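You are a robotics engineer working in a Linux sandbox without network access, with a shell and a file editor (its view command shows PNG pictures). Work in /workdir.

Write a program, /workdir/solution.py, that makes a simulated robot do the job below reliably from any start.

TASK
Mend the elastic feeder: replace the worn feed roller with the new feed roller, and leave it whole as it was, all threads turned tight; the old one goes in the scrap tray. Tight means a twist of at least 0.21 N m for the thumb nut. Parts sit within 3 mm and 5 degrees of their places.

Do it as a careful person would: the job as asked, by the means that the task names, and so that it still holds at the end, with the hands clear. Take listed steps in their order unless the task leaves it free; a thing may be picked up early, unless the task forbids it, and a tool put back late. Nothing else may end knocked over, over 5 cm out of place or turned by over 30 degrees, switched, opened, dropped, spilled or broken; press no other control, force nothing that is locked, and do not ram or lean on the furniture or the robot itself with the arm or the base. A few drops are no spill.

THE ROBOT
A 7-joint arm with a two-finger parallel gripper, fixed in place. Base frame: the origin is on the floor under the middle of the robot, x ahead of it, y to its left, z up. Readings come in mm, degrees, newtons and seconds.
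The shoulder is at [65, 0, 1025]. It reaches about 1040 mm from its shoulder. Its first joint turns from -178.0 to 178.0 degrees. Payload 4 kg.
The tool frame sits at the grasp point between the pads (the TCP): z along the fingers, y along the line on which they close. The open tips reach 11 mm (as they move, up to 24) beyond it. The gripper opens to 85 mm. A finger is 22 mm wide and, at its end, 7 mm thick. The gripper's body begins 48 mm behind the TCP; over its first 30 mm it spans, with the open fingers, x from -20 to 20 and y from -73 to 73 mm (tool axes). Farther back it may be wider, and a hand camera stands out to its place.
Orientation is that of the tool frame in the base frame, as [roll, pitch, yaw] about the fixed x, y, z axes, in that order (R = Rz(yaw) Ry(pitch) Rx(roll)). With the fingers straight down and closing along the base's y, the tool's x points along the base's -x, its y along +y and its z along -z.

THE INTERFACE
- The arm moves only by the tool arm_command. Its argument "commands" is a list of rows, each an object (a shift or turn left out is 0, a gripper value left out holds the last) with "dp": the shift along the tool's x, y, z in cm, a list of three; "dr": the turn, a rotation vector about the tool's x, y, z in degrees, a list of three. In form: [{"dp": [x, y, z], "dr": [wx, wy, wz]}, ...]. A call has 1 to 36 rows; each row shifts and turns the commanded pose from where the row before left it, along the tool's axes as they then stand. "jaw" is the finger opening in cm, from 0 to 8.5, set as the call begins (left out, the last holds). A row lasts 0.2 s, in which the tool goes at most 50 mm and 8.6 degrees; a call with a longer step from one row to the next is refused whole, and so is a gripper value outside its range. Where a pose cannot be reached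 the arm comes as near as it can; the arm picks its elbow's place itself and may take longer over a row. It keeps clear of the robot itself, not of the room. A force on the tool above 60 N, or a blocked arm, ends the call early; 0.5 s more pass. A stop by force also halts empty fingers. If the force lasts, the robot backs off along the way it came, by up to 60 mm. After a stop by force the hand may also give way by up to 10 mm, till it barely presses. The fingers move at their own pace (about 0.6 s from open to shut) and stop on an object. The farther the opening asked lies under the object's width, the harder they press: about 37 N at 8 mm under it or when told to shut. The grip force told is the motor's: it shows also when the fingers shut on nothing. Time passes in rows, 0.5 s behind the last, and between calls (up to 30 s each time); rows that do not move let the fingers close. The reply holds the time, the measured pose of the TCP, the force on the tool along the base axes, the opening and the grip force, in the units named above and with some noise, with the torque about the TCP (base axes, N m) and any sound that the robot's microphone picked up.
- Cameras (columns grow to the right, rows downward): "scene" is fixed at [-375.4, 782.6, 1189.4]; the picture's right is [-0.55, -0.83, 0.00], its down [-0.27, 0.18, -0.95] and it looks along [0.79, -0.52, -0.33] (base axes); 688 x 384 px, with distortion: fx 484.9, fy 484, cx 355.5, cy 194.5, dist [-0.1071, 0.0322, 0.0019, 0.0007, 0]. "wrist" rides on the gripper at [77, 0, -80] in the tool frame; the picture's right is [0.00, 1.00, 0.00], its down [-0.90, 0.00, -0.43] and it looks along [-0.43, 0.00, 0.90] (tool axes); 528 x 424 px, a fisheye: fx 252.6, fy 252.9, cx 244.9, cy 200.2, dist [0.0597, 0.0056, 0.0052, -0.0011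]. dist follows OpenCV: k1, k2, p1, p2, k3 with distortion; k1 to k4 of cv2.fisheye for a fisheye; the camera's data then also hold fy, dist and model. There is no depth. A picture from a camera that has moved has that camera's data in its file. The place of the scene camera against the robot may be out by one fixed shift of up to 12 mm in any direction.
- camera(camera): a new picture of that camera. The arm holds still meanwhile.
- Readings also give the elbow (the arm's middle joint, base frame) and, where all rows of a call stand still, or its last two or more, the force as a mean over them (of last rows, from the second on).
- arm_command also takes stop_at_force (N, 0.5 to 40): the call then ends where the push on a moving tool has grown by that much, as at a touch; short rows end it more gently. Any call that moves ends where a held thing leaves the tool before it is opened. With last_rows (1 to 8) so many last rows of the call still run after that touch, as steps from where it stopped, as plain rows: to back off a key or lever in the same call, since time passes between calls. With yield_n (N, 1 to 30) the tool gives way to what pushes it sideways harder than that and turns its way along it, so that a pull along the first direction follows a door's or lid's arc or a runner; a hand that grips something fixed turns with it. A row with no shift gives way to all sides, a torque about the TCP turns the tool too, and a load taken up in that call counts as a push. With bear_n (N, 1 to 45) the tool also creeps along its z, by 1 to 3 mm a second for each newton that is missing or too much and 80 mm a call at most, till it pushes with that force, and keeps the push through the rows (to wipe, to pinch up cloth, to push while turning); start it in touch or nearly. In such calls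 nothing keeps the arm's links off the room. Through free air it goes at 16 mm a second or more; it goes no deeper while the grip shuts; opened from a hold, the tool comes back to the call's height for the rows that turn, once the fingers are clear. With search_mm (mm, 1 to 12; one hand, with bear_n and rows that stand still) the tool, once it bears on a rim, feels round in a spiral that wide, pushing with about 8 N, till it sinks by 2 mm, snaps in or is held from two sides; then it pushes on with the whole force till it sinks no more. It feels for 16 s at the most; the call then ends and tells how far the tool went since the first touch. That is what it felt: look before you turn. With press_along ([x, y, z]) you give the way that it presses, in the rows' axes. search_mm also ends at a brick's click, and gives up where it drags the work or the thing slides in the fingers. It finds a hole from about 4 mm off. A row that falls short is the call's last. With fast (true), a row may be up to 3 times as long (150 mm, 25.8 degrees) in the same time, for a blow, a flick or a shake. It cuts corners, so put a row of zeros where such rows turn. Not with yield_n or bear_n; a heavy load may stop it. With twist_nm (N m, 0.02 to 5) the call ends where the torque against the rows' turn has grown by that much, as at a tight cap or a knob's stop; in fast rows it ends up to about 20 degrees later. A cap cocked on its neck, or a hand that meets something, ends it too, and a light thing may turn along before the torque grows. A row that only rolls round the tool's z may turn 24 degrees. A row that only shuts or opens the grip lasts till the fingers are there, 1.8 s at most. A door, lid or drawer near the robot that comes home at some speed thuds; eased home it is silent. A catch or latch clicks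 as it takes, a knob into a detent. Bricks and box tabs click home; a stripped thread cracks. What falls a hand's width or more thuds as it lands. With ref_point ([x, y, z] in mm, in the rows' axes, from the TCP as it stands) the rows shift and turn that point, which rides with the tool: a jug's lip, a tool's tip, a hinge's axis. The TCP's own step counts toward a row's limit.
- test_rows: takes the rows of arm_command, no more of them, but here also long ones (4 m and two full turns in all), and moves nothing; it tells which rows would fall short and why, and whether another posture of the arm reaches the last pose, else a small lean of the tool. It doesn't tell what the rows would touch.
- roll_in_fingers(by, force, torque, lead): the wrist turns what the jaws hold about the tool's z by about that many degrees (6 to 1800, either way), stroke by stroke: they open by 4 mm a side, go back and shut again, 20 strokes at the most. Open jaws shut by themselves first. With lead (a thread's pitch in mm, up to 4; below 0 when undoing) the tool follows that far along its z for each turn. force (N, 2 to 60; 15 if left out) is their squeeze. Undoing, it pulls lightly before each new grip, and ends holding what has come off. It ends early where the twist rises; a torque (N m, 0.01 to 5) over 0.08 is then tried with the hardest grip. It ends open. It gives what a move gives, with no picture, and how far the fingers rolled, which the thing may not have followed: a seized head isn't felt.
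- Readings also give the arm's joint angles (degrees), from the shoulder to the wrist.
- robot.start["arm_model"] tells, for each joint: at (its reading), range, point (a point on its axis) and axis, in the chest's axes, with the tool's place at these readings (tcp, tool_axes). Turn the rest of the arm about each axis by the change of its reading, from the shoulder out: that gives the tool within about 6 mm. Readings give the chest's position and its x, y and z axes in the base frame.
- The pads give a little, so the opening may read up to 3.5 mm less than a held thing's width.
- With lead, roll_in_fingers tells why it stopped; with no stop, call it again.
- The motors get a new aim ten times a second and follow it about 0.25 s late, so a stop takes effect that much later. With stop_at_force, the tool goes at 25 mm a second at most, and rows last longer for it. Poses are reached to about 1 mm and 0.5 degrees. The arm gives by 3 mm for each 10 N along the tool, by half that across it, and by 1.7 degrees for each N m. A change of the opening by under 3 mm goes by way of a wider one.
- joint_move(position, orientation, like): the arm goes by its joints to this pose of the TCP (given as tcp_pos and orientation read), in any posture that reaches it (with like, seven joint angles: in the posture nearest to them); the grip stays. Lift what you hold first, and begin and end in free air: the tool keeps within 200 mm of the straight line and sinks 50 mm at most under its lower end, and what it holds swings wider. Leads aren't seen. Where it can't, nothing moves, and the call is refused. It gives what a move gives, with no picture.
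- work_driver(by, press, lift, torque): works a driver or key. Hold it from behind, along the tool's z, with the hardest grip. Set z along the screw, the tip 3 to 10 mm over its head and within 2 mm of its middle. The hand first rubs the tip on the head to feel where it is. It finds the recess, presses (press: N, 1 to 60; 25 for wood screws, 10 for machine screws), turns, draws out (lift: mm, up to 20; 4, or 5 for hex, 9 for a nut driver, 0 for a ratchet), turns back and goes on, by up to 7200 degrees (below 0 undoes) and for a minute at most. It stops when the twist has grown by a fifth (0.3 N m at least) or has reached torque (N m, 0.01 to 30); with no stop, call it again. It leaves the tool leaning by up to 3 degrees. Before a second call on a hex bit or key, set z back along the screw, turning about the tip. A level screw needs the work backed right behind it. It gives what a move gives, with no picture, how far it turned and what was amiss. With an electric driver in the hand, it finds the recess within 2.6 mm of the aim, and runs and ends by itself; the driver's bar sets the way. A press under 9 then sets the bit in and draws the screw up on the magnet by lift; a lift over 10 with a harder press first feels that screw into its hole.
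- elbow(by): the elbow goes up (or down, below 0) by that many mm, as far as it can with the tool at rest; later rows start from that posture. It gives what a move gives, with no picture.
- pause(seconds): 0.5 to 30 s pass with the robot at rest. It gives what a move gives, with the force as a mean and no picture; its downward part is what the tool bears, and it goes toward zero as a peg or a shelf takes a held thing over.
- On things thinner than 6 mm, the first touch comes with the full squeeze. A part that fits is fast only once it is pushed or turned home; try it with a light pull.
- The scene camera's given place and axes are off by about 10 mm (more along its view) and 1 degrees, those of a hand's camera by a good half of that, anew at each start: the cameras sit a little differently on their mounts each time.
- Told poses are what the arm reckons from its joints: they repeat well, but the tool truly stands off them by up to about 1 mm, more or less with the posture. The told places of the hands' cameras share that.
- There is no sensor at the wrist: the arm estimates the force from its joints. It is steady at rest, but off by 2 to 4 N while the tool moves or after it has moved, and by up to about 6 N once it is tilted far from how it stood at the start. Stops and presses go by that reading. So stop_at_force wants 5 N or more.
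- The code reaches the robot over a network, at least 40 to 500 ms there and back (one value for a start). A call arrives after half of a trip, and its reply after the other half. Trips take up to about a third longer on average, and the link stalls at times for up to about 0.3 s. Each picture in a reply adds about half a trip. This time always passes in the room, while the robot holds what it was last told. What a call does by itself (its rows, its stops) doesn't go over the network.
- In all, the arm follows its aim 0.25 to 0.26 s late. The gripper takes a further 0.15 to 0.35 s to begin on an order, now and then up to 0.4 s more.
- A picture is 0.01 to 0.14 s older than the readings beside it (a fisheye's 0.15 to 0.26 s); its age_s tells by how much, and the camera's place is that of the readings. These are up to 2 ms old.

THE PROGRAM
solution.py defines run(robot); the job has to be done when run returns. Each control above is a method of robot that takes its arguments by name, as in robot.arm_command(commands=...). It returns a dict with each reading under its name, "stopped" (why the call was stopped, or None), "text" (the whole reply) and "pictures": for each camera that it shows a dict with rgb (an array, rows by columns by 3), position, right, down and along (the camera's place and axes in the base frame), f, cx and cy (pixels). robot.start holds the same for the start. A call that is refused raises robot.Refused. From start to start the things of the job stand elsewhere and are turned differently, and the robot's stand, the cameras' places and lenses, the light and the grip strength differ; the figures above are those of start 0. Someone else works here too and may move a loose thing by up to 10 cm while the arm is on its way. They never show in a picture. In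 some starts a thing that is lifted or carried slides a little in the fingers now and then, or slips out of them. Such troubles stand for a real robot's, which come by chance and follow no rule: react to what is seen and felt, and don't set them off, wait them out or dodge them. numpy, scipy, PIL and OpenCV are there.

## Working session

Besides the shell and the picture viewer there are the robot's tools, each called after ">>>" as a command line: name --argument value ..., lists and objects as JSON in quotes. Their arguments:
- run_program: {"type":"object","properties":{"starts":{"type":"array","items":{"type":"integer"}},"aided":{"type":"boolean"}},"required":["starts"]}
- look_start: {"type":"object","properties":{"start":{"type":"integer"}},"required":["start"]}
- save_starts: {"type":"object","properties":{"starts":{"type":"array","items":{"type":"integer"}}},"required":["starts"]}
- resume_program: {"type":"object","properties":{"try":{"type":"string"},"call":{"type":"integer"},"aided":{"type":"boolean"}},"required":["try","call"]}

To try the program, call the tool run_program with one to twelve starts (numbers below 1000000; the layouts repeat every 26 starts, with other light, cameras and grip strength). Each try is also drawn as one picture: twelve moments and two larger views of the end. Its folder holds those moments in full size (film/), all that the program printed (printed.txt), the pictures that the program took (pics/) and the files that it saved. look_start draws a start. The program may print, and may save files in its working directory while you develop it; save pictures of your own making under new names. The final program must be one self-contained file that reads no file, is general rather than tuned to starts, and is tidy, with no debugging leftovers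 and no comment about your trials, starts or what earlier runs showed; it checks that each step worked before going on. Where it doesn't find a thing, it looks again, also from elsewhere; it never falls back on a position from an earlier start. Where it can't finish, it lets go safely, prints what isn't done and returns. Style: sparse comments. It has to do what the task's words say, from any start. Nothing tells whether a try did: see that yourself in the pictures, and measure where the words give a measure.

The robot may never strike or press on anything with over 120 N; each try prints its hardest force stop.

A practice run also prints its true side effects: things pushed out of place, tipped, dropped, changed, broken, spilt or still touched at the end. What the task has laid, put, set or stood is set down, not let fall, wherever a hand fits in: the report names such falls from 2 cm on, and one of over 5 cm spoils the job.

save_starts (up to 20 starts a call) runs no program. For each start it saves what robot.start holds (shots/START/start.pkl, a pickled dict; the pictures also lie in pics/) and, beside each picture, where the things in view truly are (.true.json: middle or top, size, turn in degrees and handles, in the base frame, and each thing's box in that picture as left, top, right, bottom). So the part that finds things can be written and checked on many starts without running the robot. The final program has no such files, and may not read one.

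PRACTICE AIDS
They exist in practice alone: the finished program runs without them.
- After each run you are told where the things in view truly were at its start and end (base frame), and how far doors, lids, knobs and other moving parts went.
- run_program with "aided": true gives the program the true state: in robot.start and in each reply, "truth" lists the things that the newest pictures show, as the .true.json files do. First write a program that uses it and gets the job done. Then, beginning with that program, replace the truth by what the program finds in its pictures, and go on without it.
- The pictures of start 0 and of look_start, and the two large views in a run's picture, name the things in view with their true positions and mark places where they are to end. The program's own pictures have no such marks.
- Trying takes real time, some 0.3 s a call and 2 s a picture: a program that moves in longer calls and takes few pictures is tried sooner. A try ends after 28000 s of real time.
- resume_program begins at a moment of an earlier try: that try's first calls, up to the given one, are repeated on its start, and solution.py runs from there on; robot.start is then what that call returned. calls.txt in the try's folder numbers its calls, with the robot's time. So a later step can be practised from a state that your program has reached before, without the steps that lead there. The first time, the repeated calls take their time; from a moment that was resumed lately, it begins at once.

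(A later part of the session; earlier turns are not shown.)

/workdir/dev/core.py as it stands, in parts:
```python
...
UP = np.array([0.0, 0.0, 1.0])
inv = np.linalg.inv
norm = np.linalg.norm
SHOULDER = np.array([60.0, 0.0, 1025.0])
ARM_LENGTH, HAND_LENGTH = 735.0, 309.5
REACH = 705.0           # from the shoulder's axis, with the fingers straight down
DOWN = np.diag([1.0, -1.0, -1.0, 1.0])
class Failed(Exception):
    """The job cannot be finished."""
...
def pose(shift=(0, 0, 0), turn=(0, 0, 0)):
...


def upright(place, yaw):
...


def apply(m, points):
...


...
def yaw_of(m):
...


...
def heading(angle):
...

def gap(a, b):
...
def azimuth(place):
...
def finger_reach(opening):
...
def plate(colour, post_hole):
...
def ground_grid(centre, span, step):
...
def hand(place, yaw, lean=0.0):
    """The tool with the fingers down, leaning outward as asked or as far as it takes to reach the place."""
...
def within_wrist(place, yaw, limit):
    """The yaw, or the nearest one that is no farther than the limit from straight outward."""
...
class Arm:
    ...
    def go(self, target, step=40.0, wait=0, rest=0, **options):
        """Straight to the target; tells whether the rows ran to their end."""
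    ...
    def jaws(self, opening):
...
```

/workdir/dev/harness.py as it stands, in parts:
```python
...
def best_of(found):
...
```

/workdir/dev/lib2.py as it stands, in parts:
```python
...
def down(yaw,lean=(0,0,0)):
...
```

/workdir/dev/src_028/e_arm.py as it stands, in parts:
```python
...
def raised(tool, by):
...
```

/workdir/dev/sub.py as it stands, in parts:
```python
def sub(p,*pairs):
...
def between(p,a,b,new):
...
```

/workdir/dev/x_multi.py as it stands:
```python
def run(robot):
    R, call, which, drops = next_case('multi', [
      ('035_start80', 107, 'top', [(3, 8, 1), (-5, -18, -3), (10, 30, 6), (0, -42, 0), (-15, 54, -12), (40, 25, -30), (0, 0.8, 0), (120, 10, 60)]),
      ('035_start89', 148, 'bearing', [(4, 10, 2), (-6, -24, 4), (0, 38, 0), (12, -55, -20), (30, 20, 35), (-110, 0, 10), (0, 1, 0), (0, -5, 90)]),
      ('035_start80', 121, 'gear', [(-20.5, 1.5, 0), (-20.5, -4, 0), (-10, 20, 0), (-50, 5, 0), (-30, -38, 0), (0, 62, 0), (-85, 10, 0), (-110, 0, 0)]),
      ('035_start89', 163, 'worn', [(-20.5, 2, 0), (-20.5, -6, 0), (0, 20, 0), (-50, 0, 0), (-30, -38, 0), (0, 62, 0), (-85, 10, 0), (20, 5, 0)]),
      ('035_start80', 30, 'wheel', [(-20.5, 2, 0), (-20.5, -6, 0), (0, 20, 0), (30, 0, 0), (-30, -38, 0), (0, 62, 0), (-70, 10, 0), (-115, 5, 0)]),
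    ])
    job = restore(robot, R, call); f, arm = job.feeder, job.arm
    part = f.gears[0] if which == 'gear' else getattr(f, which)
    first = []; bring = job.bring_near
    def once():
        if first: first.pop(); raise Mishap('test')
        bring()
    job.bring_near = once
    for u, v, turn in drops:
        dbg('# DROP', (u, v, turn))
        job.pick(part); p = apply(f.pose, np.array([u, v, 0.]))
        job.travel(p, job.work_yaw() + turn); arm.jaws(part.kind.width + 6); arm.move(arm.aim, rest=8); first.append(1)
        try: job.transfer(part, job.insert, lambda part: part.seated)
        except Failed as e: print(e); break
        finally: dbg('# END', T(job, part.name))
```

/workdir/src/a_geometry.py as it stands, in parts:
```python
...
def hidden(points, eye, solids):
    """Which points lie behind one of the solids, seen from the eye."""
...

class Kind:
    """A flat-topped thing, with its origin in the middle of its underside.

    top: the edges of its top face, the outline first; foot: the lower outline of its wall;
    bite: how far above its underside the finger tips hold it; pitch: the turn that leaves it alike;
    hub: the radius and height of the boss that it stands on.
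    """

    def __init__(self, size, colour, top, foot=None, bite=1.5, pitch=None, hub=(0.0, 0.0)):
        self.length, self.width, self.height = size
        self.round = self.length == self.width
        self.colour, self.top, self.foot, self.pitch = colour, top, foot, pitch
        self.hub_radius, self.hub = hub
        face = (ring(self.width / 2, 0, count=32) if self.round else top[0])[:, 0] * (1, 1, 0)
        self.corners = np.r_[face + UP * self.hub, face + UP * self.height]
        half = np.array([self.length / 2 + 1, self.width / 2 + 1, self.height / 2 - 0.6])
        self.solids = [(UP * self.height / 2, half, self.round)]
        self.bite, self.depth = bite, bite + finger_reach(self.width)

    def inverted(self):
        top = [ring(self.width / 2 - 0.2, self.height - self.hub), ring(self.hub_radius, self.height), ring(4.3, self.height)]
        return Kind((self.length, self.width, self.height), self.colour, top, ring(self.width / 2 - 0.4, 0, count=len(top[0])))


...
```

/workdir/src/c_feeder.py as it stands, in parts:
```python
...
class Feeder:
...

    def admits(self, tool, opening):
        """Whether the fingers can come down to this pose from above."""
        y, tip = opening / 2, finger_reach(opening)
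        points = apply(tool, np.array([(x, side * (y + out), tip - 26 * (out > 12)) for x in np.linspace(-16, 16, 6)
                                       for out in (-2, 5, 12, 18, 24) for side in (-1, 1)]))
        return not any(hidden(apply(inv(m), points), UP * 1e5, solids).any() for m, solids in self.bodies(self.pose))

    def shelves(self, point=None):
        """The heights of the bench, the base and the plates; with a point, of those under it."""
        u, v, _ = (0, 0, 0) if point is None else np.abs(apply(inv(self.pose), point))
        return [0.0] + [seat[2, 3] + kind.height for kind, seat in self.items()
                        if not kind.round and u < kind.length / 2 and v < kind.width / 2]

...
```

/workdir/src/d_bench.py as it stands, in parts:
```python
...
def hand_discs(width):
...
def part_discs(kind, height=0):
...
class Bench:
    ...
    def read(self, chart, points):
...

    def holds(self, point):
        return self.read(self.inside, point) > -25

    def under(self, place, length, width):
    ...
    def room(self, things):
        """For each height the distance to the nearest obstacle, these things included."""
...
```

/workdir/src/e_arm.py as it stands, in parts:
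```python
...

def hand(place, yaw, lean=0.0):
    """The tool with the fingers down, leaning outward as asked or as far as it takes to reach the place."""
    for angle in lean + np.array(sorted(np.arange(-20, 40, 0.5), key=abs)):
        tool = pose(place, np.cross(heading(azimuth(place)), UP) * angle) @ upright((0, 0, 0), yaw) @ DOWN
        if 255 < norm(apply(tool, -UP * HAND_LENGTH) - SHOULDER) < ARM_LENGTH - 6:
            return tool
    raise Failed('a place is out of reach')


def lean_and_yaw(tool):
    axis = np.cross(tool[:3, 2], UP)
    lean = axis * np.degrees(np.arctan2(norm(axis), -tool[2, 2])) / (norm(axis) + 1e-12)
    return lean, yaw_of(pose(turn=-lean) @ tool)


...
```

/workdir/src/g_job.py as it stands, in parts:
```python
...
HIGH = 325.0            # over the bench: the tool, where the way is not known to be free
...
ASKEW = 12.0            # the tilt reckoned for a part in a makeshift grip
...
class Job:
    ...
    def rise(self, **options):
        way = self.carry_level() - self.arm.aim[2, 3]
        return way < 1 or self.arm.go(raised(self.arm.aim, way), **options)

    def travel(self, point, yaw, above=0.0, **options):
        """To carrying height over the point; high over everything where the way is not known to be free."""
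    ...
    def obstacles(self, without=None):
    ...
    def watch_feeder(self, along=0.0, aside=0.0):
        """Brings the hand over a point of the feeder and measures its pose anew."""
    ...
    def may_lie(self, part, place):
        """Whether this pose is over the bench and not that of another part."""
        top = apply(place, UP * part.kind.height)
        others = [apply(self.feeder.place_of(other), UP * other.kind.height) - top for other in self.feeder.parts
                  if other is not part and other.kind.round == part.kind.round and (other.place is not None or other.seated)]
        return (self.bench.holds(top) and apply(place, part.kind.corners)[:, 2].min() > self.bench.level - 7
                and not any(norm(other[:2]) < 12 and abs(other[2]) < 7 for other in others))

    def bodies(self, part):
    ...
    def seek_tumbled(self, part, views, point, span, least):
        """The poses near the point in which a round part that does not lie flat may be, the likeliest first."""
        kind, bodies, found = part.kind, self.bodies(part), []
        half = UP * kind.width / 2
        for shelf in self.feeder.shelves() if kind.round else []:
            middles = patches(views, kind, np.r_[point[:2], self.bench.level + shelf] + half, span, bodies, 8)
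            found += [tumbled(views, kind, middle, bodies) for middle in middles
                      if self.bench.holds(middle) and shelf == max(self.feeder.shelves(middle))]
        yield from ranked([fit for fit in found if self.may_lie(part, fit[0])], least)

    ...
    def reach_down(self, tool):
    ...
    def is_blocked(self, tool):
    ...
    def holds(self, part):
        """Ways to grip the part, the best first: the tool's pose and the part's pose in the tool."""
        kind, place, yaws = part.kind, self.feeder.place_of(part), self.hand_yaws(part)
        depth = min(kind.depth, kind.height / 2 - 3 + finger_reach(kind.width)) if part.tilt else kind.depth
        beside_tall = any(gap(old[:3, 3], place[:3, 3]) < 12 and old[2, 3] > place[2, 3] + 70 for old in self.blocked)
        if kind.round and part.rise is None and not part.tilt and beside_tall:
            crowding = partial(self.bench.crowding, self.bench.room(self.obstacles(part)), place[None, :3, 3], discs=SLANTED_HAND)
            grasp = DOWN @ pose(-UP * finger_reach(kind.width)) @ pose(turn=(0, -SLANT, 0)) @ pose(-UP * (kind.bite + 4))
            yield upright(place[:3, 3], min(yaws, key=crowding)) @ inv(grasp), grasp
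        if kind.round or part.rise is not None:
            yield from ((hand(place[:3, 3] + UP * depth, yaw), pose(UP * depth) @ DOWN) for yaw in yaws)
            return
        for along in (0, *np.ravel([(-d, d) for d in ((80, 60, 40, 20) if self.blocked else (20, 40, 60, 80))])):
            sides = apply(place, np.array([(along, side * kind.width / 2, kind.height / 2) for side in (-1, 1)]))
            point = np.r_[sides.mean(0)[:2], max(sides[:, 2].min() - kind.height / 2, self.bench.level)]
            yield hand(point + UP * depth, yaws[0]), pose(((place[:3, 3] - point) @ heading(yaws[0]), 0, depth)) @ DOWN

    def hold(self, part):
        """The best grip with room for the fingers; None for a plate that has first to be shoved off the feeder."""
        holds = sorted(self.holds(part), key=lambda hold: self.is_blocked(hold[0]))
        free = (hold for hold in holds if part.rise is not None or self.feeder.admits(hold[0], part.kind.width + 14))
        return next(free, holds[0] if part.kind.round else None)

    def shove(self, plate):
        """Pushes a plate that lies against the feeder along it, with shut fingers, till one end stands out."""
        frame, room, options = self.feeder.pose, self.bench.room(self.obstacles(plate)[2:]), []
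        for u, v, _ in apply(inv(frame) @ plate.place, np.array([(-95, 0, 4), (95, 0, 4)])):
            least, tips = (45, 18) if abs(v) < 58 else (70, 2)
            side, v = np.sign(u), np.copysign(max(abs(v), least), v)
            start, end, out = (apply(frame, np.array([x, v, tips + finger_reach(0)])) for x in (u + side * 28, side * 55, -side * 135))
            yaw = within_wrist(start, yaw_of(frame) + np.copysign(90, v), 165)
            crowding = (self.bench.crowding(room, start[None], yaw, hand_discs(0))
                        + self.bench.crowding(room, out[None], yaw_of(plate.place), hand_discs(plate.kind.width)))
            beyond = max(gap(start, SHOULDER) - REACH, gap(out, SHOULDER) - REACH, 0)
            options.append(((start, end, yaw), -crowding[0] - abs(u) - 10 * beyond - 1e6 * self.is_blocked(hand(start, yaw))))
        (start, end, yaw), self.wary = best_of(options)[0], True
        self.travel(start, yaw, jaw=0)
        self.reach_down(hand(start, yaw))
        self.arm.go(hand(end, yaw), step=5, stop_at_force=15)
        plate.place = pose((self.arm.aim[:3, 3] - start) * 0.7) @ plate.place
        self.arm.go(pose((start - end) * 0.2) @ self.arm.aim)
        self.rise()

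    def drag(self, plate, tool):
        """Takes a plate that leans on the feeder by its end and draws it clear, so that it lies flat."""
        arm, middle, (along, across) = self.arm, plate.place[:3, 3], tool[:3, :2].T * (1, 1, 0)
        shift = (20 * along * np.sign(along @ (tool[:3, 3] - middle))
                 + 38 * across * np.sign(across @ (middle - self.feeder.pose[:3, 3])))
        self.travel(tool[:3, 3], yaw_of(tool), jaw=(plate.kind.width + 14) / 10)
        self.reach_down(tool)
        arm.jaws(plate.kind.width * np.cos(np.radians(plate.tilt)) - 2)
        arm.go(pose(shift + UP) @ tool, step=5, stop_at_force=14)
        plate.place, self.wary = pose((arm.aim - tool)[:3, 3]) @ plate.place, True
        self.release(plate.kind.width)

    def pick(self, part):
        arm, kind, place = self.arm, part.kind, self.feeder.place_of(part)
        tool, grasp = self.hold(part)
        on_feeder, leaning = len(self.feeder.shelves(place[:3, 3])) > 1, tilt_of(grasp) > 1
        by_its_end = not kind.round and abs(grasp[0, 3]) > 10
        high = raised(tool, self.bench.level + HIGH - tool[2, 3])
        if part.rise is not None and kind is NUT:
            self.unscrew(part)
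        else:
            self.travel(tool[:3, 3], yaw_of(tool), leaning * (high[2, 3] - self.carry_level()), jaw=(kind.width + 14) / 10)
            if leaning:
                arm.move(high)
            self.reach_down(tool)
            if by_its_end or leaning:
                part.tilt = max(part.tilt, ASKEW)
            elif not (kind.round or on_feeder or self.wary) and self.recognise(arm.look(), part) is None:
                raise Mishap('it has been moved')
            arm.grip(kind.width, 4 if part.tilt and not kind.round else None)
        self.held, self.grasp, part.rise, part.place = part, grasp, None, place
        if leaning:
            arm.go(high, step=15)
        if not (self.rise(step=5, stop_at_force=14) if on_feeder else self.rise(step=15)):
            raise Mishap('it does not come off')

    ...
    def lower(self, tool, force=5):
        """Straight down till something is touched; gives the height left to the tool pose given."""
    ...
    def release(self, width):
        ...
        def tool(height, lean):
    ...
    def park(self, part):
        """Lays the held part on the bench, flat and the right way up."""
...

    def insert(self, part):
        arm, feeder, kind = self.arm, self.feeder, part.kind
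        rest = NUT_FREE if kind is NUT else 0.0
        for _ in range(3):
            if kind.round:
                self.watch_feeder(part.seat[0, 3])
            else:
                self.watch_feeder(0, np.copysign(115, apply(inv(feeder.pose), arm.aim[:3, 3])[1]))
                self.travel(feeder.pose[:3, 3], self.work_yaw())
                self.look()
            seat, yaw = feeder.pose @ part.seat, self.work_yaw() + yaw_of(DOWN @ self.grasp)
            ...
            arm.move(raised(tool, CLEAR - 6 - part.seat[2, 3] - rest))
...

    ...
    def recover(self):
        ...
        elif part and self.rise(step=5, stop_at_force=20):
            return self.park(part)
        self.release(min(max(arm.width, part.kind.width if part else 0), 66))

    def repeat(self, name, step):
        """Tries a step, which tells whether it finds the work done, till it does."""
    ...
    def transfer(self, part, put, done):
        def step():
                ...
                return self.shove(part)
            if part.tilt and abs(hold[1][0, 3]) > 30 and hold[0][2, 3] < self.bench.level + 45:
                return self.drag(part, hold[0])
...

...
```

View /workdir/dev/m.png

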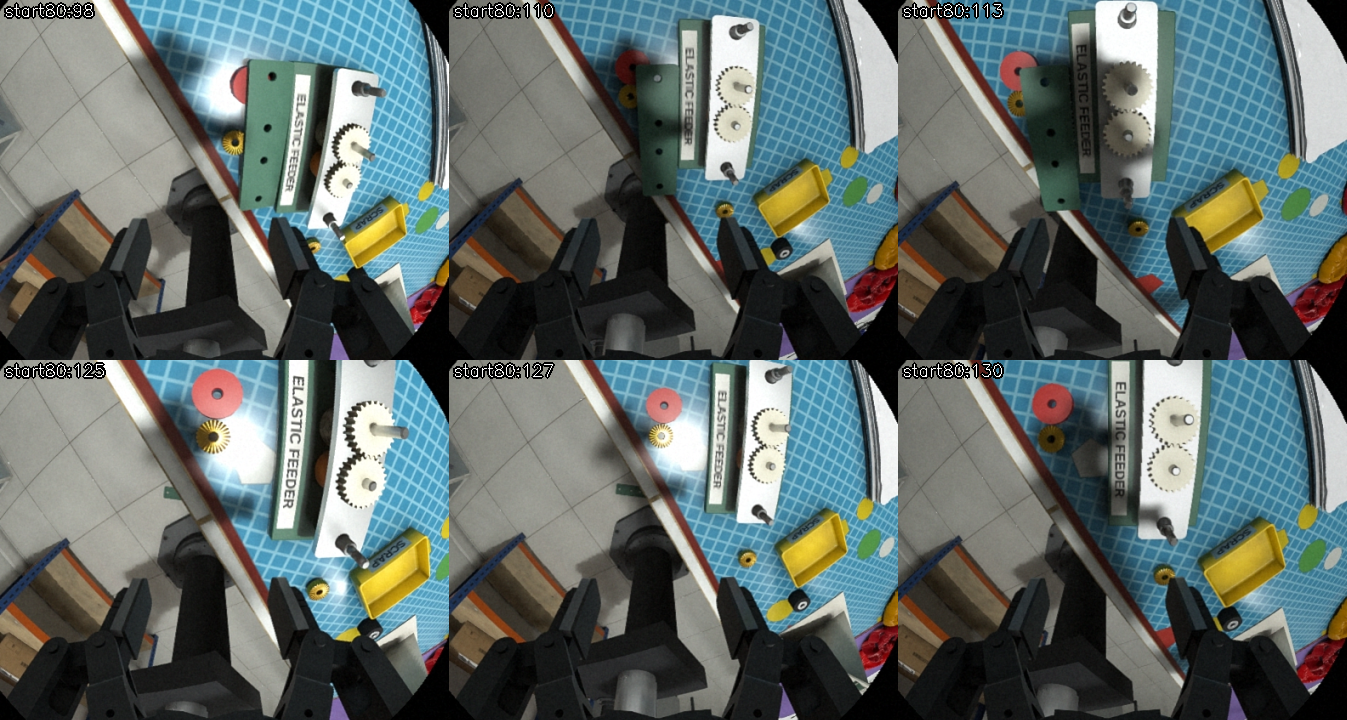

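```bash
cd /workdir; python - <<'E'
import sys; sys.path.insert(0,'dev')
from sub import *
between('g_job.py','''    def shove(self, plate):''','''    def pick(self, part):''','''    def shove(self, plate):
        """Pushes a plate that lies against the feeder along it, with shut fingers, till one end stands out."""
        arm, frame, options = self.arm, self.feeder.pose, []
        crowding = partial(self.bench.crowding, self.bench.room(self.obstacles(plate)[2:]))
        for u, v, _ in apply(inv(frame) @ plate.place, np.array([(-95, 0, 4), (95, 0, 4)])):
            least, tips = (45, 18) if abs(v) < 58 else (70, 2)
            side, v = np.sign(u), np.copysign(max(abs(v), least), v)
            start, end, out = (apply(frame, np.array([x, v, tips + finger_reach(0)])) for x in (u + side * 28, side * 55, -side * 135))
            yaw, shoved = within_wrist(start, yaw_of(frame) + np.copysign(90, v), 165), plate.place[:3, 3] + 0.7 * (end - start)
            cost = (crowding(start[None], yaw, hand_discs(0)) + crowding(out[None], yaw_of(plate.place), hand_discs(plate.kind.width))
                    + 100 * max(80 - self.bench.inset(shoved), 0) ** 2 + 1e6 * self.is_blocked(hand(start, yaw))
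                    + 10 * max(gap(start, SHOULDER) - REACH, gap(out, SHOULDER) - REACH, 0) + abs(u))
            options.append(((start, end, yaw), -cost[0]))
        (start, end, yaw), self.wary = best_of(options)[0], True
        self.travel(start, yaw, jaw=0)
        self.reach_down(hand(start, yaw))
        arm.go(hand(end, yaw), step=5, stop_at_force=15)
        plate.place = pose((arm.aim[:3, 3] - start) * 0.7) @ plate.place
        arm.go(pose((start - end) * 0.2) @ arm.aim)
        self.rise()

    def drag(self, plate, tool):
        """Takes a plate that leans on the feeder by its end and draws it clear, so that it lies flat."""
        arm, kind, middle, across = self.arm, plate.kind, plate.place[:3, 3], tool[:3, 1]
        shifts = ground_grid((0, 0), 100, 10).reshape(-1, 3)
        shifts = shifts[shifts @ across * (across @ (middle - self.feeder.pose[:3, 3])) >= 0]
        crowding = self.bench.crowding(self.bench.room(self.obstacles(plate)), middle + shifts, yaw_of(tool),
                                       hand_discs(kind.width) + part_discs(kind))
        brink = np.maximum(70 - self.bench.inset(middle + shifts), 0)
        shift = shifts[np.argmin(norm(shifts, axis=1) + 0.02 * crowding + brink ** 2)]
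        self.travel(tool[:3, 3], yaw_of(tool), jaw=(kind.width + 14) / 10)
        self.reach_down(tool)
        arm.jaws(kind.width * np.cos(np.radians(plate.tilt)) - 2)
        arm.go(hand(tool[:3, 3] + shift + UP, yaw_of(tool)), step=5, stop_at_force=14)
        plate.place, self.wary = pose((arm.aim - tool)[:3, 3]) @ plate.place, True
        self.release(kind.width)

''')
sub('g_job.py',
('''            if part.tilt and abs(hold[1][0, 3]) > 30 and''','''            if part.tilt > ASKEW and abs(hold[1][0, 3]) > 30 and'''),
('''                self.watch_feeder(0, np.copysign(115, apply(inv(feeder.pose), arm.aim[:3, 3])[1]))
''','''                self.watch_feeder(0, min((-115, 115), key=self.detour))
'''),
('''    def insert(self, part):
''','''    def detour(self, aside):
        """The cost of carrying a part to this side of the feeder, which is high near the bench's edge."""
        point = apply(self.feeder.pose, np.array([0, aside, 0]))
        return gap(point, self.arm.aim[:3, 3]) + 10 * max(70 - self.bench.inset(point), 0)

    def insert(self, part):
'''),
('''self.bench.holds(top) and''','''self.bench.inset(top) > -25 and'''),
('''if self.bench.holds(middle) and''','''if self.bench.inset(middle) > -25 and'''))
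sub('d_bench.py',('''    def holds(self, point):
        return self.read(self.inside, point) > -25
''','''    def inset(self, points):
        """How far the points lie inside the mat's outline."""
        return self.read(self.inside, points)
'''))
E
grep -n "bench.holds" src/*.py dev/harness.py; sed -i "s/(3, 8, 1), (-5, -18, -3), (10, 30, 6)/(-5, -18, -3), (3, 8, 1), (10, 30, 6)/" dev/x_multi.py
echo 0 > dev/case_multi.txt; python dev/build.py dev/harness.py dev/x_multi.py
```

```text
(no output)
```

>>> resume_program --try "035_start80" --call 107 --aided true

```text
start 80: the program ran to its end; ended at 1372 s after 547 calls; force stops 0; side effects: ef scrap is still touched; picture: runs/040_start80/film.png
truly, at the start (base frame, mm): elastic feeder base middle [429.0, -402.0, 754.0], turned 151.0 degrees; feed roller middle [97.0, -411.0, 719.0], turned 179.0 degrees; pinch roller middle [412.0, -392.0, 735.0], turned 151.0 degrees; bearing plate middle [429.0, -402.0, 758.0], turned 151.0 degrees; gear middle [447.0, -412.0, 768.0], turned 151.0 degrees; gear middle [412.0, -392.0, 768.0], turned 158.0 degrees; top plate middle [429.0, -402.0, 781.0], turned 151.0 degrees; hand wheel middle [447.0, -412.0, 794.0], turned 151.0 degrees; thumb nut middle [497.0, -440.0, 792.0], turned 151.0 degrees; thumb nut middle [361.0, -364.0, 792.0], turned 151.0 degrees; worn feed roller middle [447.0, -412.0, 735.0], turned 151.0 degrees; scrap top [215.0, -455.0, 708.0], turned 100.0 degrees
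truly, at the end (base frame, mm): elastic feeder base middle [429.0, -402.0, 754.0], turned 151.0 degrees; feed roller middle [97.0, -411.0, 719.0], turned 179.0 degrees; pinch roller middle [411.0, -392.0, 735.0], turned 151.0 degrees; bearing plate middle [429.0, -402.0, 758.0], turned 151.0 degrees; gear middle [447.0, -412.0, 768.0], turned 103.0 degrees; gear middle [411.0, -392.0, 768.0], turned 155.0 degrees; top plate middle [353.0, -436.0, 721.0], turned 143.0 degrees; thumb nut middle [259.0, -337.0, 711.0], turned 102.0 degrees; worn feed roller middle [447.0, -412.0, 735.0], turned 151.0 degrees; scrap top [219.0, -451.0, 708.0], turned 100.0 degrees; scrap tray middle [219.0, -451.0, 720.0], turned 100.0 degrees; poly mailer middle [430.0, -748.0, 734.0], its own corners [[223.0, -872.0, 733.0], [623.0, -891.0, 735.0], [637.0, -624.0, 733.0], [237.0, -605.0, 733.0]], 100% lying open; banded mailer bundle middle [430.0, -750.0, 718.0], turned -4.0 degrees; iron plug middle [690.0, -420.0, 725.0], turned 0.0 degrees
top plate: test; trying again
top plate: test; trying again
top plate: test; trying again
top plate: test; trying again
top plate: something is in the way of the hand; trying again
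top plate: test; trying again
top plate: test; trying again
top plate: something is in the way of the hand; trying again
top plate: something is in the way of the hand; trying again
top plate: something is in the way of the hand; trying again
top plate: something is in the way of the hand; trying again
top plate: something is in the way of the hand; trying again
top plate: something is in the way of the hand; trying again
top plate: something is in the way of the hand; trying again
top plate: something is in the way of the hand; trying again
top plate: something is in the way of the hand; trying again
the top plate cannot be brought to its place
```

```bash
cd /workdir; dev/story.sh 040
```

```text
DROP (-5, -18, -3); grip52; q.76/.38; q.74/.35; found@27 r- t0/179; along -40; grip52; q.65/.36; found@50 r- t0/180; grip52; feel; found@67 r0.0 t0/180; END [' [ 1.  1. 76.] tilt 180 yaw -0']; 
DROP (3, 8, 1); grip52; q.73/.40; found@85 r- t55/125; NO ROOM; shove; q.80/.37; found@102 r- t18/161; along -80; q.67/.35; found@122 r- t0/None; grip52; found@138 r0.0 t0/180; END [' [ 1.  1. 76.] tilt 180 yaw -0']; 
DROP (10, 30, 6); grip52; q.71/.38; q.64/.36; found@166 r- t0/0; NO ROOM; shove; q.66/.35; found@182 r- t0/0; along -80; grip52; q.65/.36; found@207 r- t0/0; grip52; found@223 r0.0 t0/0; END [' [ 0.  1. 76.] tilt 0 yaw -0']; 
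DROP (0, -42, 0); grip52; q.65/.36; found@241 r- t55/55; NO ROOM; shove; q.76/.34; found@257 r- t18/18; along -80; q.68/.36; found@282 r- t0/0; !!286 top plate: something is in the way of the hand; q.67/.36; found@300 r- t0/0; along -80; grip52; q.65/.36; found@327 r- t0/0; grip52; found@342 r0.0 t0/0; END [' [ 0.  1. 76.] tilt 0 yaw -0']; 
DROP (-15, 54, -12); grip52; q.79/.39; found@360 r- t24/25; NO ROOM; shove; q.76/.34; found@376 r- t18/19; along -80; q.67/.36; found@394 r- t0/0; grip52; found@409 r0.0 t0/0; END [' [ 1.  1. 76.] tilt 0 yaw -0']; 
DROP (40, 25, -30); grip52; q.79/.38; found@427 r- t20/20; along 80; !!430 top plate: something is in the way of the hand; q.78/.34; found@441 r- t19/20; along 80; !!444 top plate: something is in the way of the hand; q.78/.33; found@455 r- t20/20; along 80; !!458 top plate: something is in the way of the hand; q.78/.34; found@469 r- t19/20; along 80; !!472 top plate: something is in the way of the hand; q.78/.33; found@483 r- t19/20; along 80; !!486 top plate: something is in the way of the hand; q.77/.34; found@497 r- t19/19; along 80; !!500 top plate: something is in the way of the hand; q.78/.33; found@512 r- t19/19; along 80; !!515 top plate: something is in the way of the hand; q.78/.34; found@527 r- t18/19; along 80; !!532 top plate: something is in the way of the hand; q.77/.34; found@544 r- t18/19; along 80; !!547 top plate: something is in the way of the hand; !!547 the top plate cannot be brought to its place; END [' [51. 67. 16.] tilt 19 yaw -8']; 
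```

```bash
cd /workdir; python - <<'E'
import sys; sys.path.insert(0,'dev')
from sub import *
between('c_feeder.py','''    def admits(self, tool, opening):''','''    def shelves(''','')
sub('a_geometry.py',('''class Kind:
''','''def admits(bodies, tool, opening):
    """Whether the fingers can come down to this pose past the (pose, solids) given."""
    y, tip = opening / 2, finger_reach(opening)
    points = apply(tool, np.array([(x, side * (y + out), tip - 26 * (out > 12)) for x in np.linspace(-16, 16, 6)
                                   for out in (-2, 5, 12, 18, 24) for side in (-1, 1)]))
    return not any(hidden(apply(inv(m), points), UP * 1e5, solids).any() for m, solids in bodies)


class Kind:
'''))
between('g_job.py','''        holds = sorted(self.holds(part)''','''    def shove(''','''        feeder, holds = self.feeder, list(self.holds(part))
        if part.rise is not None:
            return holds[0]
        untried = [hold for hold in holds if not self.is_blocked(hold[0])]
        fixed = feeder.bodies(feeder.pose)
        loose = [(other.place, other.kind.solids) for other in (*feeder.parts, self.tray) if other.rise is None and other is not part]
        against = not part.kind.round and gap(part.place[:3, 3], feeder.pose[:3, 3]) < 140
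        roomy = (hold for bodies in (fixed + loose, fixed)[:2 - against] for hold in untried
                 if admits(bodies, hold[0], part.kind.width + 14))
        return next(roomy, None if against else (untried or holds)[0])

''')
E
python - <<'E'
s=open('/workdir/dev/x_multi.py').read()
s=s.replace("[(-5, -18, -3), (3, 8, 1), (10, 30, 6), (0, -42, 0), (-15, 54, -12), (40, 25, -30), (0, 0.8, 0), (120, 10, 60)]","[(40, 25, -30), (0, 0.8, 0), (120, 10, 60), (-40, 25, 30), (2, 3, 0), (0, 0, 90)]")
open('/workdir/dev/x_multi.py','w').write(s)
E
echo 0 > dev/case_multi.txt; python dev/build.py dev/harness.py dev/x_multi.py
```

```text
(no output)
```

>>> resume_program --try "035_start80" --call 107 --aided true

```text
start 80: the program ran to its end; ended at 1112 s after 393 calls; force stops 0; side effects: none; picture: runs/041_start80/film.png
truly, at the start (base frame, mm): elastic feeder base middle [429.0, -402.0, 754.0], turned 151.0 degrees; feed roller middle [97.0, -411.0, 719.0], turned 179.0 degrees; pinch roller middle [412.0, -392.0, 735.0], turned 151.0 degrees; bearing plate middle [429.0, -402.0, 758.0], turned 151.0 degrees; gear middle [447.0, -412.0, 768.0], turned 151.0 degrees; gear middle [412.0, -392.0, 768.0], turned 158.0 degrees; top plate middle [429.0, -402.0, 781.0], turned 151.0 degrees; hand wheel middle [447.0, -412.0, 794.0], turned 151.0 degrees; thumb nut middle [497.0, -440.0, 792.0], turned 151.0 degrees; thumb nut middle [361.0, -364.0, 792.0], turned 151.0 degrees; worn feed roller middle [447.0, -412.0, 735.0], turned 151.0 degrees; scrap top [215.0, -455.0, 708.0], turned 100.0 degrees
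truly, at the end (base frame, mm): elastic feeder base middle [428.0, -403.0, 754.0], turned 152.0 degrees; feed roller middle [97.0, -411.0, 719.0], turned 179.0 degrees; pinch roller middle [410.0, -394.0, 735.0], turned 152.0 degrees; bearing plate middle [428.0, -403.0, 758.0], turned 152.0 degrees; top plate middle [427.0, -403.0, 781.0], turned -28.0 degrees; hand wheel middle [539.0, -347.0, 713.0], turned -150.0 degrees; thumb nut middle [193.0, -316.0, 711.0], turned -12.0 degrees; thumb nut middle [489.0, -301.0, 711.0], turned 165.0 degrees; worn feed roller middle [446.0, -413.0, 735.0], turned 152.0 degrees; scrap top [212.0, -478.0, 708.0], turned 95.0 degrees; scrap tray middle [212.0, -478.0, 720.0], turned 95.0 degrees; iron plug middle [690.0, -420.0, 725.0], turned 0.0 degrees; poly mailer middle [430.0, -748.0, 734.0], its own corners [[223.0, -872.0, 733.0], [623.0, -891.0, 735.0], [637.0, -624.0, 733.0], [237.0, -605.0, 733.0]], 100% lying open; banded mailer bundle middle [430.0, -750.0, 718.0], turned -4.0 degrees
top plate: test; trying again
top plate: test; trying again
top plate: test; trying again
top plate: something is in the way of the hand; trying again
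top plate: test; trying again
top plate: test; trying again
top plate: test; trying again
```

>>> resume_program --try "035_start89" --call 148 --aided true

```text
start 89: the program ran to its end; ended at 974 s after 305 calls; force stops 0; side effects: ef mid is still touched; ef mid was dropped, not set down; picture: runs/042_start89/film.png
truly, at the start (base frame, mm): elastic feeder base middle [667.0, 13.0, 754.0], turned -151.0 degrees; feed roller middle [489.0, -70.0, 719.0], turned -42.0 degrees; pinch roller middle [649.0, 3.0, 735.0], turned -151.0 degrees; bearing plate middle [667.0, 13.0, 758.0], turned -151.0 degrees; top plate middle [667.0, 13.0, 781.0], turned -151.0 degrees; hand wheel middle [685.0, 23.0, 794.0], turned -151.0 degrees; thumb nut middle [735.0, 51.0, 792.0], turned -151.0 degrees; thumb nut middle [599.0, -25.0, 792.0], turned -151.0 degrees; worn feed roller middle [685.0, 23.0, 735.0], turned -151.0 degrees; scrap top [539.0, -192.0, 708.0], turned 152.0 degrees
truly, at the end (base frame, mm): elastic feeder base middle [667.0, 13.0, 754.0], turned -151.0 degrees; feed roller middle [489.0, -70.0, 719.0], turned -42.0 degrees; pinch roller middle [649.0, 2.0, 735.0], turned -149.0 degrees; bearing plate middle [765.0, -39.0, 835.0], turned -144.0 degrees; gear middle [497.0, -287.0, 710.0], turned -136.0 degrees; gear middle [526.0, -337.0, 710.0], turned 157.0 degrees; top plate middle [692.0, 166.0, 708.0], turned -136.0 degrees; hand wheel middle [571.0, 73.0, 713.0], turned -72.0 degrees; thumb nut middle [503.0, 2.0, 711.0], turned -155.0 degrees; thumb nut middle [432.0, -237.0, 711.0], turned -108.0 degrees; worn feed roller middle [685.0, 23.0, 735.0], turned -151.0 degrees; scrap top [539.0, -192.0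, 708.0], turned 152.0 degrees; iron plug middle [856.0, 191.0, 725.0], turned 45.0 degrees; poly mailer middle [904.0, -225.0, 734.0], its own corners [[845.0, -459.0, 733.0], [1141.0, -190.0, 735.0], [962.0, 9.0, 733.0], [666.0, -260.0, 733.0]], 100% lying open; banded mailer bundle middle [905.0, -226.0, 718.0], turned 41.0 degrees; scrap tray middle [539.0, -192.0, 720.0], turned 152.0 degrees
bearing plate: test; trying again
bearing plate: test; trying again
bearing plate: test; trying again
bearing plate: it does not come off; trying again
bearing plate: it does not come off; trying again
bearing plate: it does not come off; trying again
bearing plate: it does not come off; trying again
bearing plate: it does not come off; trying again
bearing plate: it slipped from the fingers; trying again
bearing plate: it does not come off; trying again
bearing plate: it does not come off; trying again
the bearing plate cannot be brought to its place
```

```bash
cd /workdir; dev/story.sh 041;  dev/story.sh 042
```

```text
DROP (40, 25, -30); grip52; q.76/.38; found@18 r- t20/19; NO ROOM; shove; q.73/.37; found@33 r- t8/9; along -20; grip52; q.65/.37; found@55 r- t0/0; grip52; found@70 r0.0 t0/0; END [' [ 1.  2. 76.] tilt 0 yaw -0']; 
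DROP (0, 0.8, 0); grip52; q.68/.40; found@88 r0.0 t0/0; grip52; found@103 r0.0 t0/0; END [' [ 1.  1. 76.] tilt 0 yaw -0']; 
DROP (120, 10, 60); grip52; q.51/.34; found@121 r- t24/41; NO ROOM; !!124 top plate: something is in the way of the hand; q.78/.33; found@135 r- t23/22; along -80; q.68/.36; found@153 r- t0/0; along -80; grip52; q.64/.36; found@177 r- t0/0; grip52; found@192 r0.0 t0/0; END [' [ 1.  0. 76.] tilt 0 yaw -0']; 
DROP (-40, 25, 30); grip52; q.79/.46; q.72/.36; found@220 r- t18/19; along -60; q.67/.34; found@238 r- t0/0; grip52; found@253 r0.0 t0/0; END [' [ 1.  0. 76.] tilt 0 yaw 0']; 
DROP (2, 3, 0); grip52; q.72/.34; q.65/.37; found@281 r- t0/0; NO ROOM; shove; q.67/.35; found@297 r- t0/0; along -80; grip52; q.67/.37; found@323 r- t0/0; grip52; found@339 r0.0 t0/0; END [' [ 1.  1. 76.] tilt 0 yaw 0']; 
DROP (0, 0, 90); grip52; q.69/.32; found@357 r- t17/17; along 20; grip52; q.65/.36; found@378 r- t0/0; grip52; found@393 r0.0 t0/0; END [' [ 1.  1. 76.] tilt 0 yaw -0']; 

DROP (4, 10, 2); grip52; q.78/.28; q.80/.24; found@29 r- t20/159; NO ROOM; shove; q.78/.19; found@46 r- t17/162; along -80; q.82/.34; found@66 r- t0/180; grip52; found@81 r0.0 t0/180; END [' [ 1.  0. 54.] tilt 180 yaw -0']; 
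DROP (-6, -24, 4); grip52; q.84/.37; q.82/.39; found@110 r- t0/1; grip52; found@126 r0.0 t0/0; END [' [ 1.  1. 54.] tilt 0 yaw -0']; 
DROP (0, 38, 0); grip52; q.76/.28; found@144 r- t19/20; NO ROOM; shove; q.85/.36; found@160 r- t0/0; along -80; grip52; !!165 bearing plate: it does not come off; q.84/.36; found@177 r- t0/0; along -80; grip52; !!182 bearing plate: it does not come off; q.84/.34; found@196 r- t0/0; along -60; grip52; !!202 bearing plate: it does not come off; q.85/.35; found@216 r- t0/0; along -60; grip52; !!224 bearing plate: it does not come off; q.85/.36; found@236 r- t0/0; along -60; grip52; !!241 bearing plate: it does not come off; q.84/.36; found@253 r- t0/0; along -60; grip52; !!258 bearing plate: it slipped from the fingers; q.85/.37; q.85/.36; found@279 r- t0/0; along -60; grip52; !!285 bearing plate: it does not come off; q.85/.36; found@300 r- t0/0; along -60; grip52; !!305 bearing plate: it does not come off; !!305 the bearing plate cannot be brought to its place; END [' [-62.  93.   4.] tilt 0 yaw 6']; 
```

```bash
cd /workdir; sed -n '/^ *160 /,/^ *169 /p;/^ *196 /,/^ *206 /p' runs/042_start89/dbg.txt | grep -v "vantages/travel\|track" | cut -c1-300; python dev/pics.py 3 0.85 - 042_start89:160,177,196
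```

```text
160 pic vantages/look/look
     # ranked 0.45 ['[749. -36. 705.] 0 q0.85', '[746. -30. 706.] 3 q0.36']
     # find_near True bearing plate rise None tilt 0 true [748.0, -37.0, 708.0] err [1.3 0.8 0.3] yaw -151.0/29.1 tilt 0 (12s)
     # hold along -80 
     # hold along -80 
161 713 pick/travel/move n=3 [819.6, 3.0, 885.7] [175.6, -7.8, 29.8] F [0.0, 0.2, -0.6] w 66.4 j7 25   
162 714 pick/travel/move n=3 jaw=6.6 [819.2, 2.3, 846.9] [175.9, -6.9, 29.6] F [-0.9, 0.3, -0.4] w 66.4 j7 23   
163 720 pick/reach_down n=25 sf=10 [818.9, 2.0, 725.1] [176.9, -5.1, 28.9] F [-0.6, 0.9, -0.3] w 66.4 j7 23   
164 721 pick/grip/jaws n=1 jaw=0.0 [819.1, 3.5, 726.9] [177.2, -5.3, 28.9] F [-0.8, 2.0, 3.7] w 52.4 j7 23   
165 724 pick/rise n=11 [817.9, 2.0, 847.4] [177.0, -5.6, 29.0] F [0.4, 1.4, -3.5] w 52.1 j7 28  {'out of reach, approached as far as the arm can': 'row 9 (row 9: joint 4 at its end (1 is at the shoulder); short by 8.0 mm and 0.0 degrees)'} OOR
!!!!! bearing plate: it does not come off; trying again
166 726 recover/rise n=8 sf=20 [814.8, 3.1, 874.7] [176.5, -5.9, 29.1] F [0.1, -0.5, -1.8] w 52.1 j7 28  {'out of reach, approached as far as the arm can': 'row 7 (row 7: joint 4 at its end (1 is at the shoulder); short by 6.0 mm and 0.0 degrees)'} OOR
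167 728 recover/release/open_round n=5 jaw=6.61 [814.2, 3.1, 874.5] [176.7, -5.9, 29.1] F [0.5, -0.4, 1.0] w 66.7 j7 28   
196 pic vantages/look/look
     # ranked 0.45 ['[768. -33. 705.] 1 q0.84', '[759. -38. 706.] 1 q0.34']
     # find_near True bearing plate rise None tilt 0 true [767.0, -34.0, 708.0] err [0.7 1.1 0.3] yaw -148.0/32.2 tilt 0 (12s)
     # hold along -60 
     # hold along -60 
197 778 pick/travel/move n=3 [817.4, -0.8, 885.0] [175.0, -7.8, 32.6] F [-0.6, 0.2, -0.5] w 66.7 j7 30   
198 779 pick/travel/move n=1 [818.8, -0.7, 887.4] [175.0, -7.8, 33.1] F [-0.1, -0.1, -0.2] w 66.7 j7 30   
199 780 pick/travel/move n=3 jaw=6.6 [818.7, -0.9, 847.0] [175.7, -6.8, 32.6] F [0.2, 0.1, -0.4] w 66.7 j7 30   
200 786 pick/reach_down n=25 sf=10 [819.2, -1.3, 725.6] [176.9, -4.9, 32.5] F [0.3, 0.9, 0.9] w 66.7 j7 30   
201 787 pick/grip/jaws n=1 jaw=0.0 [820.1, -2.1, 726.9] [177.0, -4.7, 32.4] F [-0.5, 0.7, 3.0] w 52.1 j7 30   
202 790 pick/rise n=11 [817.9, 0.5, 840.7] [176.3, -5.0, 32.5] F [-0.6, 1.4, -3.8] w 52.1 j7 32  {'out of reach, approached as far as the arm can': 'row 9 (row 9: joint 4 at its end (1 is at the shoulder); short by 15.0 mm and 0.0 degrees)'} OOR
!!!!! bearing plate: it does not come off; trying again
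203 793 recover/rise n=9 sf=20 [814.9, -0.0, 869.0] [176.0, -5.3, 32.5] F [1.0, 0.8, -2.5] w 52.1 j7 32  {'out of reach, approached as far as the arm can': 'row 7 (row 7: joint 4 at its end (1 is at the shoulder); short by 6.0 mm and 0.0 degrees)'} OOR
204 795 recover/release/open_round n=5 jaw=6.61 [813.8, -0.5, 868.9] [176.2, -5.4, 32.5] F [1.5, 1.4, -0.4] w 66.7 j7 32  {'heard': 'thud'} 
```

View /workdir/dev/m.png

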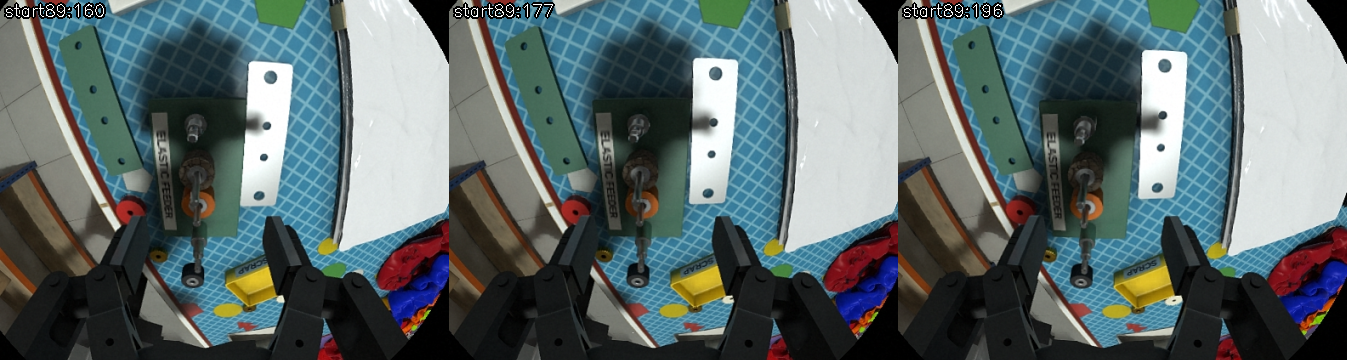

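```bash
cd /workdir; python - <<'E'
import sys; sys.path.insert(0,'dev')
from sub import *
between('e_arm.py','def hand(place','def lean_and_yaw','''def leant(tool, angle):
    """The tool with its fingers turned outward, away from the robot."""
    place = tool[:3, 3]
    return pose(place, np.cross(heading(azimuth(place)), UP) * angle) @ pose(-place) @ tool


def within_reach(tool):
    """The tool, leaning as far as it takes to reach its place."""
    for angle in sorted(np.arange(-20, 40, 0.5), key=abs):
        if 255 < norm(apply(leant(tool, angle), -UP * HAND_LENGTH) - SHOULDER) < ARM_LENGTH - 6:
            return leant(tool, angle)
    raise Failed('a place is out of reach')


def hand(place, yaw, lean=0.0):
    """The tool with the fingers down."""
    return within_reach(leant(upright(place, yaw) @ DOWN, lean))


''')
sub('g_job.py',
('''self.arm.go(raised(self.arm.aim, way), **options)''','''self.arm.go(within_reach(raised(self.arm.aim, way)), **options)'''),
('''        high = raised(tool, self.bench.level + HIGH - tool[2, 3])
''','''        high = within_reach(raised(tool, self.bench.level + HIGH - tool[2, 3]))
'''),
('''            yield upright(place[:3, 3], min(yaws, key=crowding)) @ inv(grasp), grasp
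''','''            yield within_reach(upright(place[:3, 3], min(yaws, key=crowding)) @ inv(grasp)), grasp
'''),
('''            return self.park(part)
        self.release(''','''            return self.park(part)
        elif part:
            self.lower(raised(arm.aim, self.bench.level + part.kind.depth - arm.aim[2, 3]))
        self.release('''))
E
python - <<'E'
s=open('/workdir/dev/x_multi.py').read()
s=s.replace("[(4, 10, 2), (-6, -24, 4), (0, 38, 0), (12,","[(0, 38, 0), (12,")
open('/workdir/dev/x_multi.py','w').write(s)
E
echo 1 > dev/case_multi.txt; python dev/build.py dev/harness.py dev/x_multi.py
```

```text
(no output)
```

>>> resume_program --try "035_start89" --call 148 --aided true

```text
start 89: the program ran to its end; ended at 1193 s after 377 calls; force stops 0; side effects: none; picture: runs/043_start89/film.png
truly, at the start (base frame, mm): elastic feeder base middle [667.0, 13.0, 754.0], turned -151.0 degrees; feed roller middle [489.0, -70.0, 719.0], turned -42.0 degrees; pinch roller middle [649.0, 3.0, 735.0], turned -151.0 degrees; bearing plate middle [667.0, 13.0, 758.0], turned -151.0 degrees; top plate middle [667.0, 13.0, 781.0], turned -151.0 degrees; hand wheel middle [685.0, 23.0, 794.0], turned -151.0 degrees; thumb nut middle [735.0, 51.0, 792.0], turned -151.0 degrees; thumb nut middle [599.0, -25.0, 792.0], turned -151.0 degrees; worn feed roller middle [685.0, 23.0, 735.0], turned -151.0 degrees; scrap top [539.0, -192.0, 708.0], turned 152.0 degrees
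truly, at the end (base frame, mm): elastic feeder base middle [667.0, 13.0, 754.0], turned -151.0 degrees; feed roller middle [489.0, -70.0, 719.0], turned -42.0 degrees; bearing plate middle [648.0, 22.0, 769.0], turned 131.0 degrees; gear middle [497.0, -287.0, 710.0], turned -136.0 degrees; gear middle [526.0, -337.0, 710.0], turned 157.0 degrees; top plate middle [692.0, 166.0, 708.0], turned -136.0 degrees; hand wheel middle [567.0, 70.0, 713.0], turned -55.0 degrees; thumb nut middle [503.0, 2.0, 711.0], turned -155.0 degrees; thumb nut middle [432.0, -237.0, 711.0], turned -108.0 degrees; worn feed roller middle [685.0, 23.0, 735.0], turned -151.0 degrees; scrap top [539.0, -192.0, 708.0], turned 152.0 degrees; leaflet middle [174.0, -497.0, 837.0], turned -138.0 degrees; ochre rain cover middle [501.0, -772.0, 717.0], its own corners (two of the hem, then the upper outer ends) [[538.0, -934.0, 719.0], [587.0, -710.0, 705.0], [519.0, -615.0, 708.0], [376.0, -741.0, 707.0]], the middle of its top edge [407.0, -664.0, 711.0], 93% lying open; small wine red rain cover middle [310.0, -813.0, 727.0], its own corners (two of the hem, then the upper outer ends) [[272.0, -933.0, 726.0], [408.0, -820.0, 747.0], [308.0, -694.0, 715.0], [217.0, -801.0, 745.0]], the middle of its top edge [270.0, -772.0, 758.0], 80% lying open; wide royal blue rain cover middle [588.0, -766.0, 741.0], its own corners (two of the hem, then the upper outer ends) [[555.0, -858.0, 723.0], [691.0, -795.0, 730.0], [605.0, -642.0, 711.0], [473.0, -827.0, 722.0]], the middle of its top edge [552.0, -742.0, 732.0], 80% lying open; small scarlet rain cover middle [403.0, -918.0, 737.0], its own corners (two of the hem, then the upper outer ends) [[439.0, -998.0, 726.0], [525.0, -924.0, 741.0], [425.0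, -824.0, 728.0], [283.0, -945.0, 713.0]], the middle of its top edge [336.0, -850.0, 753.0], 78% lying open
bearing plate: test; trying again
bearing plate: test; trying again
bearing plate: test; trying again
bearing plate: it slipped from the fingers; trying again
bearing plate: test; trying again
bearing plate: test; trying again
bearing plate: test; trying again
the bearing plate is not to be found
```

>>> resume_program --try "035_start80" --call 121 --aided true

```text
start 80: the program ran to its end; ended at 1121 s after 292 calls; force stops 0; side effects: none; picture: runs/044_start80/film.png
truly, at the start (base frame, mm): elastic feeder base middle [429.0, -402.0, 754.0], turned 151.0 degrees; feed roller middle [97.0, -411.0, 719.0], turned 179.0 degrees; pinch roller middle [412.0, -392.0, 735.0], turned 151.0 degrees; bearing plate middle [429.0, -402.0, 758.0], turned 151.0 degrees; gear middle [447.0, -412.0, 768.0], turned 151.0 degrees; gear middle [412.0, -392.0, 768.0], turned 158.0 degrees; top plate middle [429.0, -402.0, 781.0], turned 151.0 degrees; hand wheel middle [447.0, -412.0, 794.0], turned 151.0 degrees; thumb nut middle [497.0, -440.0, 792.0], turned 151.0 degrees; thumb nut middle [361.0, -364.0, 792.0], turned 151.0 degrees; worn feed roller middle [447.0, -412.0, 735.0], turned 151.0 degrees; scrap top [215.0, -455.0, 708.0], turned 100.0 degrees
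truly, at the end (base frame, mm): elastic feeder base middle [429.0, -402.0, 754.0], turned 151.0 degrees; feed roller middle [97.0, -411.0, 719.0], turned 179.0 degrees; bearing plate middle [429.0, -402.0, 758.0], turned 151.0 degrees; gear middle [284.0, -578.0, 724.0], turned -7.0 degrees; top plate middle [369.0, -496.0, 708.0], turned 136.0 degrees; thumb nut middle [259.0, -337.0, 711.0], turned 102.0 degrees; worn feed roller middle [447.0, -412.0, 735.0], turned 151.0 degrees; scrap top [215.0, -455.0, 708.0], turned 100.0 degrees; scrap tray middle [215.0, -455.0, 720.0], turned 100.0 degrees; leaflet middle [-201.0, -481.0, 837.0], turned -169.0 degrees; large wine red rain cover middle [49.0, -880.0, 717.0], its own corners (two of the hem, then the upper outer ends) [[-14.0, -990.0, 717.0], [126.0, -987.0, 704.0], [134.0, -791.0, 713.0], [-32.0, -782.0, 705.0]], the middle of its top edge [51.0, -790.0, 727.0], 83% lying open; wide royal blue rain cover middle [-176.0, -907.0, 741.0], its own corners (two of the hem, then the upper outer ends) [[-264.0, -949.0, 723.0], [-124.0, -1001.0, 730.0], [-75.0, -832.0, 711.0], [-300.0, -870.0, 722.0]], the middle of its top edge [-184.0, -865.0, 732.0], 80% lying open; ochre rain cover middle [-242.0, -850.0, 717.0], its own corners (two of the hem, then the upper outer ends) [[-329.0, -991.0, 719.0], [-137.0, -867.0, 705.0], [-118.0, -752.0, 708.0], [-308.0, -740.0, 707.0]], the middle of its top edge [-231.0, -707.0, 711.0], 93% lying open; poly mailer middle [430.0, -748.0, 734.0], its own corners [[223.0, -872.0, 733.0], [623.0, -891.0, 735.0], [637.0, -624.0, 733.0], [237.0, -605.0, 733.0]], 100% lying open; small royal blue rain cover middle [-66.0, -984.0, 735.0], its own corners (two of the hem, then the upper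 outer ends) [[-155.0, -1079.0, 732.0], [-23.0, -1065.0, 717.0], [59.0, -926.0, 736.0], [-137.0, -919.0, 732.0]], the middle of its top edge [-56.0, -886.0, 746.0], 82% lying open; banded mailer bundle middle [430.0, -750.0, 718.0], turned -4.0 degrees
gear: test; trying again
gear: test; trying again
gear: test; trying again
gear: the fingers did not close on it; trying again
gear: the fingers did not close on it; trying again
gear: the fingers did not close on it; trying again
the gear is not to be found
```

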